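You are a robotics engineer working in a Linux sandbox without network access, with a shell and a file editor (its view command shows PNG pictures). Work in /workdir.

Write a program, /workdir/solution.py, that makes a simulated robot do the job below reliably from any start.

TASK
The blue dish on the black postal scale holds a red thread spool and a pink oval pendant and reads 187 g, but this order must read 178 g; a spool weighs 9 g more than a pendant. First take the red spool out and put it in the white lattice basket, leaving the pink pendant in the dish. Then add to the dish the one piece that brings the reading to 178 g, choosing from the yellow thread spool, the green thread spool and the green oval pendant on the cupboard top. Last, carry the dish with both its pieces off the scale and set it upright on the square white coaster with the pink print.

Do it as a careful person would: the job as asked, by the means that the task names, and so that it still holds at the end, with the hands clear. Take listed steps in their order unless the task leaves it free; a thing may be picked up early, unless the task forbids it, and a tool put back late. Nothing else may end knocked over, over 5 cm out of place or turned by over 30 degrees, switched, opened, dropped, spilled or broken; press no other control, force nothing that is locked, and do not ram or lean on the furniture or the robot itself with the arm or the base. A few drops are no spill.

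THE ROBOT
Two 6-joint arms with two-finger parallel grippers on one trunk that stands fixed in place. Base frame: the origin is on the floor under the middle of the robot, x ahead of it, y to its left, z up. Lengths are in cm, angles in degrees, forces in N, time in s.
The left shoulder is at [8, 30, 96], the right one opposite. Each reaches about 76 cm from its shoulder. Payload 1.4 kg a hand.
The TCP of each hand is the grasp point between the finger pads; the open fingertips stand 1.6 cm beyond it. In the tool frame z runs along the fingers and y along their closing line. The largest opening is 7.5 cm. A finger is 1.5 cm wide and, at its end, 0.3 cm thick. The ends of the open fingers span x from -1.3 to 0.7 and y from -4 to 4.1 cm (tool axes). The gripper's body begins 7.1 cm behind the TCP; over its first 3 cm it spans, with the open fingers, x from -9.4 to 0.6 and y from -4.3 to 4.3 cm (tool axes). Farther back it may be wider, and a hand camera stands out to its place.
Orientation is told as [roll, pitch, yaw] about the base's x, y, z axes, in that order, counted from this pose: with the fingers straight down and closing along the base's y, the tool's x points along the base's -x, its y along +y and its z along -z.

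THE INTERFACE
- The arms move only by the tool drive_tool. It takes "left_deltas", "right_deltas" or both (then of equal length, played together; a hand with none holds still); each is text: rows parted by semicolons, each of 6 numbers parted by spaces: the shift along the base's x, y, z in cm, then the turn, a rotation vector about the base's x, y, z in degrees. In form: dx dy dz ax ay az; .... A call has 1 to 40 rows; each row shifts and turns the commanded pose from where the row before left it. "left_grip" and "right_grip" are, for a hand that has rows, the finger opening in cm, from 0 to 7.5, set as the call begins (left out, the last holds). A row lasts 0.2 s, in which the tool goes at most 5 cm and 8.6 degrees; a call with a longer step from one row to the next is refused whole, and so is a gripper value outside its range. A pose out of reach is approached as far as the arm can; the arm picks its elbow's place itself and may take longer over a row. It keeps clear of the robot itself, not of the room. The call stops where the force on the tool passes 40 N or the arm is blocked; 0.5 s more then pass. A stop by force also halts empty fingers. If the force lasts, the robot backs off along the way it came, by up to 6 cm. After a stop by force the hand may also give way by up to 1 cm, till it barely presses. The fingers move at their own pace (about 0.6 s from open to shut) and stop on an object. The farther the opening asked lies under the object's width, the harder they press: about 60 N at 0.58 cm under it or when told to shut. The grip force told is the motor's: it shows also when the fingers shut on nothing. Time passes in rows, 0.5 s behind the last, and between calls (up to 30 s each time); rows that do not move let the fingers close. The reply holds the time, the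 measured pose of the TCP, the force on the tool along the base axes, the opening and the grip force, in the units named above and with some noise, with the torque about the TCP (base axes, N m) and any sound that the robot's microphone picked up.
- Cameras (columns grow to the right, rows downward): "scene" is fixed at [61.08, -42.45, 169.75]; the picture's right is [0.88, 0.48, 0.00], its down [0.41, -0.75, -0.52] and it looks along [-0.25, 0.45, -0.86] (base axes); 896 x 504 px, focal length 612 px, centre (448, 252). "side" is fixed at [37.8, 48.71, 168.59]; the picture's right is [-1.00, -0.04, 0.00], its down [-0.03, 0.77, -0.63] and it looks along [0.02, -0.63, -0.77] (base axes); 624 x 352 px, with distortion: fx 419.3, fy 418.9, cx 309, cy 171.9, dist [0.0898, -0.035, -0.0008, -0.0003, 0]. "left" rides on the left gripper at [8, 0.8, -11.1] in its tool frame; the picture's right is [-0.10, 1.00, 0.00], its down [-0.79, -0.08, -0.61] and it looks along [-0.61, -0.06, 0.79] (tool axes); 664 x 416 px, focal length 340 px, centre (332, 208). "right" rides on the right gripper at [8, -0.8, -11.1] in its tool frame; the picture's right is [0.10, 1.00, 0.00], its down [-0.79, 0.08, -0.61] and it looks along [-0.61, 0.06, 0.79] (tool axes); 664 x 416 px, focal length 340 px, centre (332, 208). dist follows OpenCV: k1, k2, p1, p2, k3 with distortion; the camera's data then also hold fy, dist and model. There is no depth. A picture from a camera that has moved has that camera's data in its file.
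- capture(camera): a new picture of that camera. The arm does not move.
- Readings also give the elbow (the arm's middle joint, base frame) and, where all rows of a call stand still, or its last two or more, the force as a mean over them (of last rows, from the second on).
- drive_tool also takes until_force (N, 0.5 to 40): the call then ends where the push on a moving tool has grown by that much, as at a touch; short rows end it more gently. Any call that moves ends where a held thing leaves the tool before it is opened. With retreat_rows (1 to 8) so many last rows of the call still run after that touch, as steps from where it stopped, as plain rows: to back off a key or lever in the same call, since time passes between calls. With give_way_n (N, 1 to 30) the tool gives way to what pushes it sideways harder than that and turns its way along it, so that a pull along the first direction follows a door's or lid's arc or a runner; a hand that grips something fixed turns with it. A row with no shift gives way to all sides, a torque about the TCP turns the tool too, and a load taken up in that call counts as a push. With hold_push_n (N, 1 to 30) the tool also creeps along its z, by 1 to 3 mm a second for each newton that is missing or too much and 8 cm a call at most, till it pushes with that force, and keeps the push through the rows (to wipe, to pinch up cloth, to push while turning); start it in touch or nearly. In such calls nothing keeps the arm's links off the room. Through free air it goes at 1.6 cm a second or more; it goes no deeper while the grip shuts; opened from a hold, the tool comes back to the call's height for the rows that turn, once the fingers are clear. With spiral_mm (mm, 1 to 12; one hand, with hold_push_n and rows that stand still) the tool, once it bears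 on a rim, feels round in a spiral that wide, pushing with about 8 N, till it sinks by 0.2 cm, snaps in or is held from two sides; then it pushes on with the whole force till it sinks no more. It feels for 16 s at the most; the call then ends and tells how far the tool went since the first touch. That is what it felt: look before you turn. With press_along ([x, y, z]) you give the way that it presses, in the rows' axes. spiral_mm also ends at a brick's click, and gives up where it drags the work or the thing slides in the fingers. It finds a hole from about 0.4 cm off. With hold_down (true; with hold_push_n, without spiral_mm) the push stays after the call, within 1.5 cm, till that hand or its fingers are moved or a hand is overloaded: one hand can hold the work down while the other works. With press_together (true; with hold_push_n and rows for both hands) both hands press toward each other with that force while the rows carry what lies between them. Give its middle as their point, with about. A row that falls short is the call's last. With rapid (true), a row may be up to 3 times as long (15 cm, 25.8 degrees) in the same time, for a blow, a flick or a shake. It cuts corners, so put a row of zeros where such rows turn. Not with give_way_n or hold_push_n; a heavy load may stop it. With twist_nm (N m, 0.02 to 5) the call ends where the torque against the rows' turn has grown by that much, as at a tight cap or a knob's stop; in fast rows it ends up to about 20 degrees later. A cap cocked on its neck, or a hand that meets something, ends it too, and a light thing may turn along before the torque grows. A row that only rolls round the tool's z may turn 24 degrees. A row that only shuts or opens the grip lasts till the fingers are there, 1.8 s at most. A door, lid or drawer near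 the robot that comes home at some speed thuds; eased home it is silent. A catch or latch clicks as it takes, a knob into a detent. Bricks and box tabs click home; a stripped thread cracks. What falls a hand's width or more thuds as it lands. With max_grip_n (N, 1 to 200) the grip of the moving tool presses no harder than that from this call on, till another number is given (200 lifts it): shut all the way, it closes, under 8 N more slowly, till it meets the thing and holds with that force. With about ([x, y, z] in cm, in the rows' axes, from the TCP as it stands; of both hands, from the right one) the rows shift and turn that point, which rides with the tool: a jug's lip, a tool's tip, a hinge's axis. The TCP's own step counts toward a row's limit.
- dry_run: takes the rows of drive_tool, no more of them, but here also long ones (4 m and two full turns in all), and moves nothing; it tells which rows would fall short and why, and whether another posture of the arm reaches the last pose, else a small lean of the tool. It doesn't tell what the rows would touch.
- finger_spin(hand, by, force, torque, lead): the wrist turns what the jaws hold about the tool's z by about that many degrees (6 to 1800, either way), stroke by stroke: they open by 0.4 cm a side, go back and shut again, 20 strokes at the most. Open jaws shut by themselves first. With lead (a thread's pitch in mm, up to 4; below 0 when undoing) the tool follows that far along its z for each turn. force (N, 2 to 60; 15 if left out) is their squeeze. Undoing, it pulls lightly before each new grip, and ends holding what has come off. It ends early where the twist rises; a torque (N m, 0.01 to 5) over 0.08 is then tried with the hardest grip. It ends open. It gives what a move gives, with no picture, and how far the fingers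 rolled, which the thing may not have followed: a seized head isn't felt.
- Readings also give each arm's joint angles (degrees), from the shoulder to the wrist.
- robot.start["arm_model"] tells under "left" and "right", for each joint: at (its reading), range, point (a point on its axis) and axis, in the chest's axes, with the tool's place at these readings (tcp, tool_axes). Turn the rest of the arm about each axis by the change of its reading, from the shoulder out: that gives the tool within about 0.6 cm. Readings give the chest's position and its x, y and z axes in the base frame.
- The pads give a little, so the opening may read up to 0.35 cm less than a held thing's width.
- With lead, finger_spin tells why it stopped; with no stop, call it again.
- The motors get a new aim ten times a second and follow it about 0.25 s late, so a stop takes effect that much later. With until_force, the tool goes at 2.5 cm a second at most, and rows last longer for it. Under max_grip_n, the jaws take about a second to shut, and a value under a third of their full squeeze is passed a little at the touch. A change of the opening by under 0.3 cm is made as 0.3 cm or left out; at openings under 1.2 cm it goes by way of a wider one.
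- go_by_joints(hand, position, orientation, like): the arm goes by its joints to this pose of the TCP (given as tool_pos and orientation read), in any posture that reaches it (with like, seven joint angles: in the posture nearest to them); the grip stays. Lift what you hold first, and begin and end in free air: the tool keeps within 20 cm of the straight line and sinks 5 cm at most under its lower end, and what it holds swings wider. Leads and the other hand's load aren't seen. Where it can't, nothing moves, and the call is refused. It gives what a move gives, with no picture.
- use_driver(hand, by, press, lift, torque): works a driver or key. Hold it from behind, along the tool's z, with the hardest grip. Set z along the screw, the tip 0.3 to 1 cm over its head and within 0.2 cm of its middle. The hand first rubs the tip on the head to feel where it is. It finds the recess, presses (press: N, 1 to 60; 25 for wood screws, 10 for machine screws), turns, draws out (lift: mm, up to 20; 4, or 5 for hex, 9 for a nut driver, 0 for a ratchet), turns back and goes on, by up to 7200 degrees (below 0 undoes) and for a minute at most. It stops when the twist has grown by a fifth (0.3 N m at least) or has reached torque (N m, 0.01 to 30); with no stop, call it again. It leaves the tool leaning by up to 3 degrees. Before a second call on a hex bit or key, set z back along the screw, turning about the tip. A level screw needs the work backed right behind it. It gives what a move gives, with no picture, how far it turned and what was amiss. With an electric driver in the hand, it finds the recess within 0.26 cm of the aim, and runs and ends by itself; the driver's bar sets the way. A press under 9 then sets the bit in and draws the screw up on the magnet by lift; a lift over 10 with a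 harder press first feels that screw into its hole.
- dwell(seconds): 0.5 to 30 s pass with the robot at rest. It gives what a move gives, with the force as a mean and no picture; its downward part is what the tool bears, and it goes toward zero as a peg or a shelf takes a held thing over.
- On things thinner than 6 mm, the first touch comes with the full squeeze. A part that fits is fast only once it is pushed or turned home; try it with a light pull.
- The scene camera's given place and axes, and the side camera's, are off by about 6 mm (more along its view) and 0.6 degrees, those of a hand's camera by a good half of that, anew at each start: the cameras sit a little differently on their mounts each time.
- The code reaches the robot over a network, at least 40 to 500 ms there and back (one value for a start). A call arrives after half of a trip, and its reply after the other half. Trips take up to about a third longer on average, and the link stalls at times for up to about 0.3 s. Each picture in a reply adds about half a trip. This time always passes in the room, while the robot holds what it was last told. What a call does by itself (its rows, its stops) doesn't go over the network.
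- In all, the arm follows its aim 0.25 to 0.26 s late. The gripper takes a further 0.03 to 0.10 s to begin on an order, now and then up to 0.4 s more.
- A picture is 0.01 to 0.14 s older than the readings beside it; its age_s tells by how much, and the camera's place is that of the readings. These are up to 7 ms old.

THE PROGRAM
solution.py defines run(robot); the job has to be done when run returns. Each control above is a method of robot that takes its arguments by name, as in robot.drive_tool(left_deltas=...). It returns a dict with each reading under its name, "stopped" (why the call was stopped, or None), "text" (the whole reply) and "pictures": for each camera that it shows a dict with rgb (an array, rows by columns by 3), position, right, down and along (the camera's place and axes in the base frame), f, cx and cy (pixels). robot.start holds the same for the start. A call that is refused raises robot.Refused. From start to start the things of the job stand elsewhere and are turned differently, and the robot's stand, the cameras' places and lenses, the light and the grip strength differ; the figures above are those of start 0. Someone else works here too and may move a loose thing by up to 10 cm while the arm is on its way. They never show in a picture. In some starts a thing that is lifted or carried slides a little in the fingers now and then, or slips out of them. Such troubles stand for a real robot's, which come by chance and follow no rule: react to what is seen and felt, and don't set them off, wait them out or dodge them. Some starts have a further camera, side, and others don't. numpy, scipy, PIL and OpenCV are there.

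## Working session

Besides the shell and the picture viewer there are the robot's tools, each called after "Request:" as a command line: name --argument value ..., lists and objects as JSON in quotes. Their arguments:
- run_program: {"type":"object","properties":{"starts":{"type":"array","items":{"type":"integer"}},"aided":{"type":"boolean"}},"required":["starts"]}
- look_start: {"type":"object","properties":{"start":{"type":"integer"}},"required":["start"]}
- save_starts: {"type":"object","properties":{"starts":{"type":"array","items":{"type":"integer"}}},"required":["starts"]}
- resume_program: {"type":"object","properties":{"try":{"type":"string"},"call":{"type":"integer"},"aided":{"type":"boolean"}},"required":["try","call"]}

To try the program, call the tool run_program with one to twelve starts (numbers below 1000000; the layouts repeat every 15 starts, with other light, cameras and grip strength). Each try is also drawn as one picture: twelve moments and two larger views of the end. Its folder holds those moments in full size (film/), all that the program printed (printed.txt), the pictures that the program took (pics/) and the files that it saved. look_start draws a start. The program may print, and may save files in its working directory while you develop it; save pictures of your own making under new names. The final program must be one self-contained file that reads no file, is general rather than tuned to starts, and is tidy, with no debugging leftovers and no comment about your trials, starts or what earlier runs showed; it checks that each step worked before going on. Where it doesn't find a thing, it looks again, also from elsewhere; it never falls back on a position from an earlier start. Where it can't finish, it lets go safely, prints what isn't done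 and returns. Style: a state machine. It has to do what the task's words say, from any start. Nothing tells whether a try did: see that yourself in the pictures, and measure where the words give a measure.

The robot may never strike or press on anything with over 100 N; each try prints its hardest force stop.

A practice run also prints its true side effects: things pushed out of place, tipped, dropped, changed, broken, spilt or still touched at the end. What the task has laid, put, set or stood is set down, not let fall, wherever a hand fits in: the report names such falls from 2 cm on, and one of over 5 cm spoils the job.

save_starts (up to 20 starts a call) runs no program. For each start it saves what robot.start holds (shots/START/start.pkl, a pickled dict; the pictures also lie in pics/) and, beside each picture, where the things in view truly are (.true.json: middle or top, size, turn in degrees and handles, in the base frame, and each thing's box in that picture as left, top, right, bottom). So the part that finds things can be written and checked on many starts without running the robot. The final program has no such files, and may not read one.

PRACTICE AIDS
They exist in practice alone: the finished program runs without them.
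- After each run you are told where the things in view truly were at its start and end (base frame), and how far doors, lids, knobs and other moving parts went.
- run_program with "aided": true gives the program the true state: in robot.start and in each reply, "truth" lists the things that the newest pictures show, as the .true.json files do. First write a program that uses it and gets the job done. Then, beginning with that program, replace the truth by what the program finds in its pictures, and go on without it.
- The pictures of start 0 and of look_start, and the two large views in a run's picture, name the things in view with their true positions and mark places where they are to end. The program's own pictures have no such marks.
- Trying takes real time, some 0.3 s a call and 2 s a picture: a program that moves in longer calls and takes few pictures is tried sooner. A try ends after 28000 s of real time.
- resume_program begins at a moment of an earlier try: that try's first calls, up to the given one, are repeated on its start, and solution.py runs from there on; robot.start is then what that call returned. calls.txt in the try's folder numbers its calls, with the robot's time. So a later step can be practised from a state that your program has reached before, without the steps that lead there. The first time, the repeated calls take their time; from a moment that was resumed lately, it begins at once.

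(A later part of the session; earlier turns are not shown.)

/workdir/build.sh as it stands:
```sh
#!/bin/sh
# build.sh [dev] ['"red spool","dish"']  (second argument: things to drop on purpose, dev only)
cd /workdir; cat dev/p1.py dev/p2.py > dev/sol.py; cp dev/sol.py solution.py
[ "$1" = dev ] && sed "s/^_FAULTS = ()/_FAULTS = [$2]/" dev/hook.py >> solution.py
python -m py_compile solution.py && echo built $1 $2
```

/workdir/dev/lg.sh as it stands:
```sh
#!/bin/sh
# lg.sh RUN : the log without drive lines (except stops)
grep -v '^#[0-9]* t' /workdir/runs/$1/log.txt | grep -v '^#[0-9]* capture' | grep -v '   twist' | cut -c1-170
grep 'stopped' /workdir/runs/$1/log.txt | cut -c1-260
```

Request:
run_program --starts '[10,21,22]' --aided true

```text
start 10: the program ran to its end; ended at 114 s after 82 calls; force stops 0; side effects: none; picture: runs/009_start10/film.png
truly, at the start (base frame, cm): thread spool middle [52.2, -2.8, 89.3], turned -94.0 degrees; white basket middle [47.0, -21.0, 88.0], turned -90.0 degrees; green resin pendant middle [48.4, 13.4, 85.4], turned -21.0 degrees; blue bead dish middle [52.6, -1.0, 89.3], turned -90.0 degrees; pink inked coaster middle [58.9, 16.2, 85.2], turned -154.0 degrees; thread spool middle [41.0, 23.0, 87.1], turned -90.0 degrees; pink paper tape middle [47.8, -23.5, 86.0], turned -141.0 degrees; thread spool middle [59.0, 31.0, 87.1], turned -90.0 degrees; purple paper tape middle [45.8, -17.7, 86.8], turned -141.0 degrees; postal scale tare button middle [42.2, -6.5, 86.9], slid to -0.0 (shut 0.0, open 0.2); postal scale middle [50.8, -1.0, 85.9], turned -90.0 degrees; pink resin pendant middle [54.1, -0.7, 87.6], turned -87.0 degrees; sponge middle [65.0, -25.0, 86.6]; desk lamp middle [58.9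, -39.0, 107.8], turned -90.0 degrees; tags drawer middle [76.2, 31.0, 87.4], slid to 0.0 (shut 0.0, open 11.0); charms drawer middle [76.2, 31.0, 94.3], slid to 0.0 (shut 0.0, open 11.0)
truly, at the end (base frame, cm): thread spool middle [44.6, -12.8, 86.4], turned -87.0 degrees; white basket middle [47.0, -21.0, 88.0], turned -90.0 degrees; green resin pendant middle [48.4, 13.4, 85.4], turned -21.0 degrees; blue bead dish middle [52.6, -1.0, 89.3], turned -90.0 degrees; pink inked coaster middle [58.9, 16.2, 85.2], turned -154.0 degrees; thread spool middle [41.0, 23.0, 87.1], turned -90.0 degrees; pink paper tape middle [47.8, -23.5, 86.0], turned -141.0 degrees; purple paper tape middle [45.8, -17.7, 86.8], turned -141.0 degrees; postal scale tare button middle [42.2, -6.5, 86.9], slid to -0.0 (shut 0.0, open 0.2); thread spool middle [59.0, 31.0, 87.1], turned -90.0 degrees; desk lamp middle [58.9, -39.0, 107.8], turned -90.0 degrees; postal scale middle [50.8, -1.0, 85.9], turned -90.0 degrees; sponge middle [65.0, -25.0, 86.6]; pink resin pendant middle [54.1, -0.7, 87.6], turned -87.0 degrees; desk lamp switch middle [66.1, -43.7, 87.2], slid to -0.0 (shut 0.0, open 0.2)
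truly, parts that move: postal scale tare button slides from 0 (shut) to 2 (open) mm: -0 at the start, -0 to -0 on the way, -0 at the end; tags drawer slides from 0 (shut) to 110 (open) mm: 0 at the start, 0 to 0 on the way, 0 at the end; charms drawer slides from 0 (shut) to 110 (open) mm: 0 at the start, 0 to 0 on the way, 0 at the end; erasers drawer slides from 0 (shut) to 110 (open) mm: 0 at the start, 0 to 0 on the way, 0 at the end; thread drawer slides from 0 (shut) to 110 (open) mm: 0 at the start, 0 to 0 on the way, 0 at the end; tape drawer slides from 0 (shut) to 110 (open) mm: 0 at the start, 0 to 0 on the way, 0 at the end; resin lamp start key slides from 0 (shut) to 2 (open) mm: -0 at the start, -0 to -0 on the way, -0 at the end; desk lamp switch slides from 0 (shut) to 2 (open) mm: -0 at the start, -0 to -0 on the way, -0 at the end
CARRY: dropped
APPROACH: the right arm doesn't reach there
APPROACH: the right arm doesn't reach there
APPROACH: the right arm doesn't reach there
APPROACH: the right arm doesn't reach there
APPROACH: the right arm doesn't reach there
Not done: the red spool in the basket.
Not done: the green pendant in the dish.
Not done: the dish on the coaster.

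start 21: the program ran to its end; ended at 235 s after 163 calls; force stops 0; side effects: none; picture: runs/009_start21/film.png
truly, at the start (base frame, cm): thread spool middle [52.2, -2.8, 89.3], turned -94.0 degrees; white basket middle [47.0, -21.0, 88.0], turned -90.0 degrees; green resin pendant middle [41.1, 14.6, 85.4], turned 38.0 degrees; blue bead dish middle [52.6, -1.0, 89.3], turned -90.0 degrees; pink inked coaster middle [58.8, 17.2, 85.2], turned 98.0 degrees; thread spool middle [41.0, 23.0, 87.1], turned -90.0 degrees; pink paper tape middle [47.8, -23.5, 86.0], turned -141.0 degrees; thread spool middle [59.0, 31.0, 87.1], turned -90.0 degrees; purple paper tape middle [45.8, -17.7, 86.8], turned -141.0 degrees; postal scale tare button middle [42.2, -6.5, 86.9], slid to -0.0 (shut 0.0, open 0.2); postal scale middle [50.8, -1.0, 85.9], turned -90.0 degrees; pink resin pendant middle [54.1, -0.7, 87.6], turned -87.0 degrees; sponge middle [65.0, -25.0, 86.6]; desk lamp middle [58.9, -39.0, 107.8], turned -90.0 degrees; tags drawer middle [76.2, 31.0, 87.4], slid to 0.0 (shut 0.0, open 11.0); charms drawer middle [76.2, 31.0, 94.3], slid to 0.0 (shut 0.0, open 11.0)
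truly, at the end (base frame, cm): thread spool middle [44.4, -21.7, 87.4], turned -127.0 degrees; white basket middle [46.9, -21.0, 88.0], turned -90.0 degrees; green resin pendant middle [41.1, 14.6, 85.4], turned 38.0 degrees; blue bead dish middle [52.6, -1.0, 89.3], turned -90.0 degrees; pink inked coaster middle [58.8, 17.2, 85.2], turned 98.0 degrees; thread spool middle [41.0, 23.0, 87.1], turned -90.0 degrees; pink paper tape middle [47.8, -23.5, 86.0], turned -141.0 degrees; purple paper tape middle [45.7, -17.7, 86.8], turned -141.0 degrees; postal scale tare button middle [42.2, -6.5, 86.9], slid to -0.0 (shut 0.0, open 0.2); thread spool middle [59.0, 31.0, 87.1], turned -90.0 degrees; desk lamp middle [58.9, -39.0, 107.8], turned -90.0 degrees; postal scale middle [50.8, -1.0, 85.9], turned -90.0 degrees; sponge middle [65.0, -25.0, 86.6]; pink resin pendant middle [54.2, -0.6, 87.6], turned -88.0 degrees; desk lamp switch middle [66.1, -43.7, 87.2], slid to -0.0 (shut 0.0, open 0.2)
truly, parts that move: postal scale tare button slides from 0 (shut) to 2 (open) mm: -0 at the start, -0 to -0 on the way, -0 at the end; tags drawer slides from 0 (shut) to 110 (open) mm: 0 at the start, 0 to 0 on the way, 0 at the end; charms drawer slides from 0 (shut) to 110 (open) mm: 0 at the start, 0 to 0 on the way, 0 at the end; erasers drawer slides from 0 (shut) to 110 (open) mm: 0 at the start, 0 to 0 on the way, 0 at the end; tape drawer slides from 0 (shut) to 110 (open) mm: 0 at the start, 0 to 0 on the way, 0 at the end; clips drawer slides from 0 (shut) to 110 (open) mm: 0 at the start, 0 to 0 on the way, 0 at the end; desk lamp switch slides from 0 (shut) to 2 (open) mm: -0 at the start, -0 to -0 on the way, -0 at the end; glue remover spray trigger turns from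 0 (shut) to 20 (open) degrees: -0 at the start, -0 to -0 on the way, -0 at the end
CARRY: dropped
APPROACH: the red spool isn't where it was
APPROACH: the red spool isn't where it was
CHECK: the red spool in the basket doesn't show
APPROACH: the right arm doesn't reach there
APPROACH: the red spool isn't where it was
Not done: the red spool in the basket.
Not done: the green pendant in the dish.
Not done: the dish on the coaster.

start 22: the program ran to its end; ended at 382 s after 324 calls; force stops 0; side effects: desk lamp was pushed out of place; picture: runs/009_start22/film.png
truly, at the start (base frame, cm): thread spool middle [52.2, -7.8, 89.3], turned -94.0 degrees; white basket middle [47.0, -26.0, 88.0], turned -90.0 degrees; green resin pendant middle [50.9, 7.8, 85.4], turned -65.0 degrees; blue bead dish middle [52.6, -6.0, 89.3], turned -90.0 degrees; pink inked coaster middle [60.9, 15.5, 85.2], turned -121.0 degrees; thread spool middle [41.0, 18.0, 87.1], turned -90.0 degrees; purple paper tape middle [45.8, -22.7, 86.8], turned -141.0 degrees; pink paper tape middle [47.8, -28.5, 86.0], turned -141.0 degrees; thread spool middle [59.0, 26.0, 87.1], turned -90.0 degrees; postal scale tare button middle [42.2, -11.5, 86.9], slid to -0.0 (shut 0.0, open 0.2); postal scale middle [50.8, -6.0, 85.9], turned -90.0 degrees; pink resin pendant middle [54.1, -5.7, 87.6], turned -87.0 degrees; sponge middle [65.0, -30.0, 86.6]; resin lamp start key middle [61.8, 56.0, 94.0], slid to -0.0 (shut 0.0, open 0.2); desk lamp middle [58.9, -44.0, 107.8], turned -90.0 degrees; tags drawer middle [76.2, 26.0, 87.4], slid to 0.0 (shut 0.0, open 11.0)
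truly, at the end (base frame, cm): thread spool middle [45.2, -47.6, 86.4], turned -59.0 degrees; white basket middle [47.0, -26.0, 88.0], turned -90.0 degrees; green resin pendant middle [50.9, 7.8, 85.4], turned -65.0 degrees; blue bead dish middle [52.5, -6.6, 89.3], turned -96.0 degrees; pink inked coaster middle [60.9, 15.5, 85.2], turned -121.0 degrees; purple paper tape middle [45.8, -22.7, 86.8], turned -141.0 degrees; pink paper tape middle [47.8, -28.5, 86.0], turned -141.0 degrees; thread spool middle [41.0, 18.0, 87.1], turned -90.0 degrees; postal scale tare button middle [42.2, -11.5, 86.9], slid to -0.0 (shut 0.0, open 0.2); postal scale middle [50.8, -6.0, 85.9], turned -90.0 degrees; desk lamp middle [55.2, -48.4, 107.8], turned -52.0 degrees; thread spool middle [59.0, 26.0, 87.1], turned -90.0 degrees; pink resin pendant middle [54.0, -8.0, 87.6], turned -102.0 degrees; sponge middle [63.5, -28.4, 86.6]; resin lamp start key middle [61.8, 56.0, 94.0], slid to -0.0 (shut 0.0, open 0.2)
truly, parts that move: postal scale tare button slides from 0 (shut) to 2 (open) mm: -0 at the start, -0 to -0 on the way, -0 at the end; resin lamp start key slides from 0 (shut) to 2 (open) mm: -0 at the start, -0 to -0 on the way, -0 at the end; tags drawer slides from 0 (shut) to 110 (open) mm: 0 at the start, 0 to 0 on the way, 0 at the end; thread drawer slides from 0 (shut) to 110 (open) mm: 0 at the start, 0 to 0 on the way, 0 at the end; charms drawer slides from 0 (shut) to 110 (open) mm: 0 at the start, 0 to 0 on the way, 0 at the end; clips drawer slides from 0 (shut) to 110 (open) mm: 0 at the start, 0 to 0 on the way, 0 at the end; desk lamp switch slides from 0 (shut) to 2 (open) mm: -0 at the start, -0 to -0 on the way, -0 at the end; glue remover spray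 trigger turns from 0 (shut) to 20 (open) degrees: -0 at the start, -0 to -0 on the way, -0 at the end
CARRY: dropped
APPROACH: the right arm doesn't reach there
APPROACH: the right arm was stopped: stopped in row 2 (right hand): the arm was blocked (forearm on something outside); the commanded pose is now the measured one
APPROACH: the right arm was stopped: stopped in row 2 (right hand): the arm was blocked (forearm on something outside); the commanded pose is now the measured one
APPROACH: the right arm was stopped: stopped in row 2 (right hand): the arm was blocked (forearm on something outside); the commanded pose is now the measured one
APPROACH: the red spool isn't where it was
Not done: the red spool in the basket.
Not done: the green pendant in the dish.
Not done: the dish on the coaster.
```

```bash
cd /workdir; for s in 10 21 22; do echo "#### $s"; dev/lg.sh 009_start$s | sed -n '/DROPPED/,$p' | grep -v "fit scale\|fit coaster\|== survey\|== choose\|== recover\|tape\|lowered" | cut -c1-140 | head -42; done
```

```text
#### 10
!! DROPPED red spool 0.32 [50.31 -8.76 96.65]
!! Setback('dropped')
   fit basket [ 46.52 -19.73  86.03] lean 0.1 share 1.00 shown 1.00 err [-0.49  1.26  1.03] true tilt 0
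   fit dish [51.8   0.25 88.09] lean 0.6 share 0.91 shown 1.00 err [-0.82  1.27  1.34] true tilt 0
== check the red spool in the basket cpu 3.0
   fit basket [ 46.72 -21.32  85.46] lean 1.0 share 0.99 shown 0.97 err [-0.24 -0.29  0.46] true tilt 0
== search the red spool in the basket cpu 3.2
   NOFIT red spool 1
   NOFIT red spool 6
   NOFIT red spool 7
   NOFIT red spool 2 [ 44.07 -13.13  85.18] share 0.34 shown 1.00
   fit red spool [ 42.62 -13.14  86.23] lean 96.8 share 0.85 shown 1.00 err [ 0.16 -0.21 -0.42] true tilt 90
== approach the red spool in the basket cpu 3.5
!! Setback("the right arm doesn't reach there")
   fit basket [ 46.52 -19.74  86.02] lean 0.1 share 1.00 shown 1.00 err [-0.48  1.25  1.02] true tilt 0
   fit dish [51.82  0.24 88.08] lean 0.6 share 0.92 shown 1.00 err [-0.8   1.26  1.33] true tilt 0
== check the red spool in the basket cpu 4.0
   fit basket [ 46.95 -21.22  85.7 ] lean 2.0 share 0.93 shown 0.97 err [-0.15 -0.23  0.7 ] true tilt 0
== search the red spool in the basket cpu 4.3
   fit red spool [ 42.15 -13.31  86.6 ] lean 96.9 share 0.69 shown 1.00 err [-0.32 -0.38 -0.06] true tilt 90
== approach the red spool in the basket cpu 4.3
!! Setback("the right arm doesn't reach there")
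   fit basket [ 46.54 -19.77  85.97] lean 0.1 share 1.00 shown 1.00 err [-0.46  1.22  0.97] true tilt 0
   fit dish [51.8   0.26 88.11] lean 0.6 share 0.91 shown 1.00 err [-0.82  1.28  1.36] true tilt 0
== check the red spool in the basket cpu 4.9
   fit basket [ 46.44 -21.24  85.25] lean 2.0 share 1.00 shown 0.98 err [-0.45 -0.23  0.25] true tilt 0
== search the red spool in the basket cpu 5.2
   fit red spool [ 42.59 -13.2   86.47] lean 97.4 share 0.80 shown 1.00 err [ 0.11 -0.22 -0.2 ] true tilt 90
== approach the red spool in the basket cpu 5.2
!! Setback("the right arm doesn't reach there")
   fit basket [ 46.52 -19.73  86.04] lean 0.1 share 1.00 shown 1.00 err [-0.49  1.27  1.04] true tilt 0
   fit dish [51.8   0.25 88.11] lean 0.7 share 0.93 shown 1.00 err [-0.82  1.28  1.36] true tilt 0
== check the red spool in the basket cpu 5.8
   fit basket [ 46.88 -21.19  85.52] lean 0.2 share 0.97 shown 0.97 err [-0.11 -0.19  0.52] true tilt 0
== search the red spool in the basket cpu 6.0
   fit red spool [ 42.55 -13.17  86.51] lean 97.8 share 0.73 shown 1.00 err [ 0.08 -0.2  -0.18] true tilt 90
== approach the red spool in the basket cpu 6.0
!! Setback("the right arm doesn't reach there")
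   fit basket [ 46.5  -19.71  86.06] lean 0.1 share 1.00 shown 1.00 err [-0.5   1.28  1.06] true tilt 0
   fit dish [51.78  0.27 88.12] lean 0.8 share 0.91 shown 1.00 err [-0.84  1.3   1.37] true tilt 0
== check the red spool in the basket cpu 6.6
   fit basket [ 46.96 -21.28  85.43] lean 0.2 share 0.97 shown 0.98 err [-0.04 -0.27  0.43] true tilt 0
#### 21
!! DROPPED red spool 0.11 [51.02 -5.07 96.26]
!! Setback('dropped')
   fit basket [ 47.23 -18.51  86.46] lean 0.3 share 0.96 shown 1.00 err [0.22 2.48 1.46] true tilt 0
   fit dish [52.97  0.13 87.4 ] lean 0.6 share 0.97 shown 1.00 err [0.37 1.1  0.65] true tilt 0
== check the red spool in the basket cpu 3.1
   fit basket [ 46.76 -20.87  85.01] lean 0.7 share 0.99 shown 1.00 err [-0.2   0.14  0.01] true tilt 0
== search the red spool in the basket cpu 3.3
   fit dish [52.61 -0.82 86.74] lean 0.6 share 0.94 shown 0.93 err [ 0.    0.15 -0.01] true tilt 0
   NOFIT red spool 1 [51.31 -4.16 87.33] share 0.21 shown 0.66
   NOFIT red spool 6 [50.9  -6.1  88.61] share 0.22 shown 0.64
   NOFIT red spool 7 [50.06 -4.52 88.28] share 0.23 shown 0.64
   fit dish [52.49 -0.98 86.92] lean 0.2 share 0.98 shown 0.98 err [-0.1   0.02  0.17] true tilt 0
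   NOFIT red spool 1
   NOFIT red spool 6
   NOFIT red spool 7
   fit dish [52.32 -1.53 87.64] lean 3.7 share 0.98 shown 0.66 err [-0.45 -0.54  0.88] true tilt 0
   NOFIT red spool 2 [50.7  -2.54 87.41] share 0.25 shown 0.92
   fit red spool [51.51 -4.59 88.61] lean 99.2 share 0.62 shown 0.60 err [-0.55 -0.5  -1.33] true tilt 17
== approach the red spool in the basket cpu 3.9
   plan grasp [51.08 -2.82 89.07] heading -260 az 31 lean 18
   fit dish [52.78 -1.18 86.72] lean 0.1 share 0.91 shown 0.90 err [ 0.18 -0.19 -0.03] true tilt 0
   NOFIT red spool 1 [53.12 -4.49 88.68] share 0.17 shown 0.86
   NOFIT red spool 6 [50.71 -5.68 89.98] share 0.24 shown 0.62
   NOFIT red spool 7 [50.57 -5.97 90.21] share 0.23 shown 0.59
!! Setback("the red spool isn't where it was")
   fit basket [ 47.22 -18.39  86.55] lean 0.3 share 0.93 shown 1.00 err [0.21 2.61 1.55] true tilt 0
   fit dish [52.95  0.2  87.47] lean 0.6 share 0.97 shown 1.00 err [0.35 1.17 0.72] true tilt 0
== check the red spool in the basket cpu 4.9
   fit basket [ 46.89 -21.03  85.07] lean 0.8 share 1.00 shown 0.98 err [-0.11  0.02  0.07] true tilt 0
== search the red spool in the basket cpu 5.1
   fit dish [52.61 -0.78 86.8 ] lean 0.7 share 0.91 shown 1.00 err [0.   0.19 0.04] true tilt 0
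   NOFIT red spool 1 [52.57 -4.25 88.55] share 0.20 shown 0.76
   NOFIT red spool 6
   NOFIT red spool 7 [52.28 -4.35 88.45] share 0.36 shown 0.54
   fit dish [51.57 -1.48 86.91] lean 0.2 share 1.00 shown 0.69 err [-1.03 -0.48  0.16] true tilt 0
   fit red spool [51.46 -4.54 88.56] lean 99.6 share 0.56 shown 0.69 err [-0.64 -0.46 -1.4 ] true tilt 17
== approach the red spool in the basket cpu 5.5
   plan grasp [50.99 -2.78 89.07] heading -259 az 31 lean 18
   fit dish [52.63 -1.07 86.76] lean 0.3 share 0.94 shown 0.90 err [ 0.05 -0.08  0.01] true tilt 0
   NOFIT red spool 1 [53.1  -4.3  88.58] share 0.19 shown 0.87
   NOFIT red spool 6 [50.71 -5.66 89.98] share 0.27 shown 0.62
   NOFIT red spool 7 [51.64 -5.89 90.7 ] share 0.28 shown 0.81
#### 22
!! DROPPED red spool 0.35 [ 50.15 -14.05  96.36]
!! Setback('dropped')
   fit basket [ 47.59 -24.24  87.47] lean 0.4 share 1.00 shown 1.00 err [0.59 1.78 2.47] true tilt 0
   fit dish [53.26 -5.24 88.37] lean 0.1 share 0.92 shown 1.00 err [0.66 0.75 1.62] true tilt 0
== check the red spool in the basket cpu 2.8
   fit basket [ 46.76 -26.1   85.11] lean 0.8 share 0.99 shown 1.00 err [-0.2  -0.09  0.11] true tilt 0
== search the red spool in the basket cpu 3.0
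   NOFIT red spool 2 [ 54.14 -13.27  86.88] share 0.23 shown 0.89
   fit red spool [ 52.46 -13.28  88.23] lean 95.0 share 0.84 shown 0.95 err [ 0.09  0.06 -0.16] true tilt 90
== approach the red spool in the basket cpu 3.2
   plan grasp [ 54.24 -13.29  89.12] heading 4 az 19 lean 22
   fit red spool [ 52.57 -13.39  88.6 ] lean 94.7 share 0.84 shown 0.96 err [ 0.21 -0.07  0.22] true tilt 90
   NOFIT scale 11 [51.34 -5.89 85.33] share 0.92 shown 0.32
   NOFIT yellow spool 0
   NOFIT yellow spool 0
   NOFIT yellow spool 0
   NOFIT green spool 0
   NOFIT green spool 0
   NOFIT green spool 0
   plan grasp [ 54.35 -13.42  89.26] heading 3 az 19 lean 22
== take the red spool in the basket cpu 3.6
   fit red spool [ 52.4  -13.86  88.38] lean 93.8 share 0.79 shown 1.00 err [-0.06  0.4   0.04] true tilt 90
   NOFIT red spool 2 [ 52.1  -13.81  88.38] share 0.16 shown 1.00
   fit red spool [ 52.49 -15.4   87.71] lean 87.7 share 0.79 shown 0.77 err [0.13 0.36 0.3 ] true tilt 84
== approach the red spool in the basket cpu 3.9
!! Setback("the right arm doesn't reach there")
   fit basket [ 47.59 -24.08  87.6 ] lean 0.4 share 1.00 shown 1.00 err [0.58 1.94 2.6 ] true tilt 0
   fit dish [53.09 -5.72 88.49] lean 0.1 share 0.93 shown 1.00 err [0.59 0.87 1.74] true tilt 0
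== check the red spool in the basket cpu 4.5
   fit basket [ 46.92 -26.12  85.86] lean 0.2 share 0.99 shown 0.96 err [-0.07 -0.12  0.86] true tilt 0
== search the red spool in the basket cpu 4.7
   NOFIT red spool 1
   NOFIT red spool 6
   NOFIT red spool 7
   NOFIT red spool 2 [ 53.34 -44.01  85.08] share 0.22 shown 1.00
   fit red spool [ 55.91 -44.34  86.  ] lean 85.5 share 0.85 shown 1.00 err [ 0.08 -0.26 -0.23] true tilt 90
== approach the red spool in the basket cpu 4.9
   plan grasp [ 53.47 -44.14  87.31] heading -5 az -17 lean 15
   fit red spool [ 55.94 -44.2   86.31] lean 84.9 share 0.84 shown 1.00 err [ 0.1  -0.19  0.1 ] true tilt 90
   NOFIT yellow spool 1 [ 59.93 -31.13  84.96] share 0.10 shown 1.00
   NOFIT yellow spool 0
   NOFIT yellow spool 1 [ 60.85 -31.12  84.97] share 0.10 shown 1.00
```

```bash
cd /workdir; ./build.sh dev; cat > dev/sum.sh <<'E'
#!/bin/sh
# sum.sh RUNPREFIX : one line per try: states passed, held poses, troubles
for r in /workdir/runs/$1*; do echo "$(basename $r): $(grep '^== ' $r/log.txt | cut -d' ' -f2 | cut -c1-3 | tr '\n' ' ')"; grep '^!!' $r/log.txt | cut -c1-200
echo "   $(grep 'plan release' $r/log.txt | sed 's/.*held \(\[[^]]*\]\).*/\1/' | tr -s ' ' | tr '\n' ' ' | cut -c1-230)"; done
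E
chmod +x dev/sum.sh
```

```text
built dev
```

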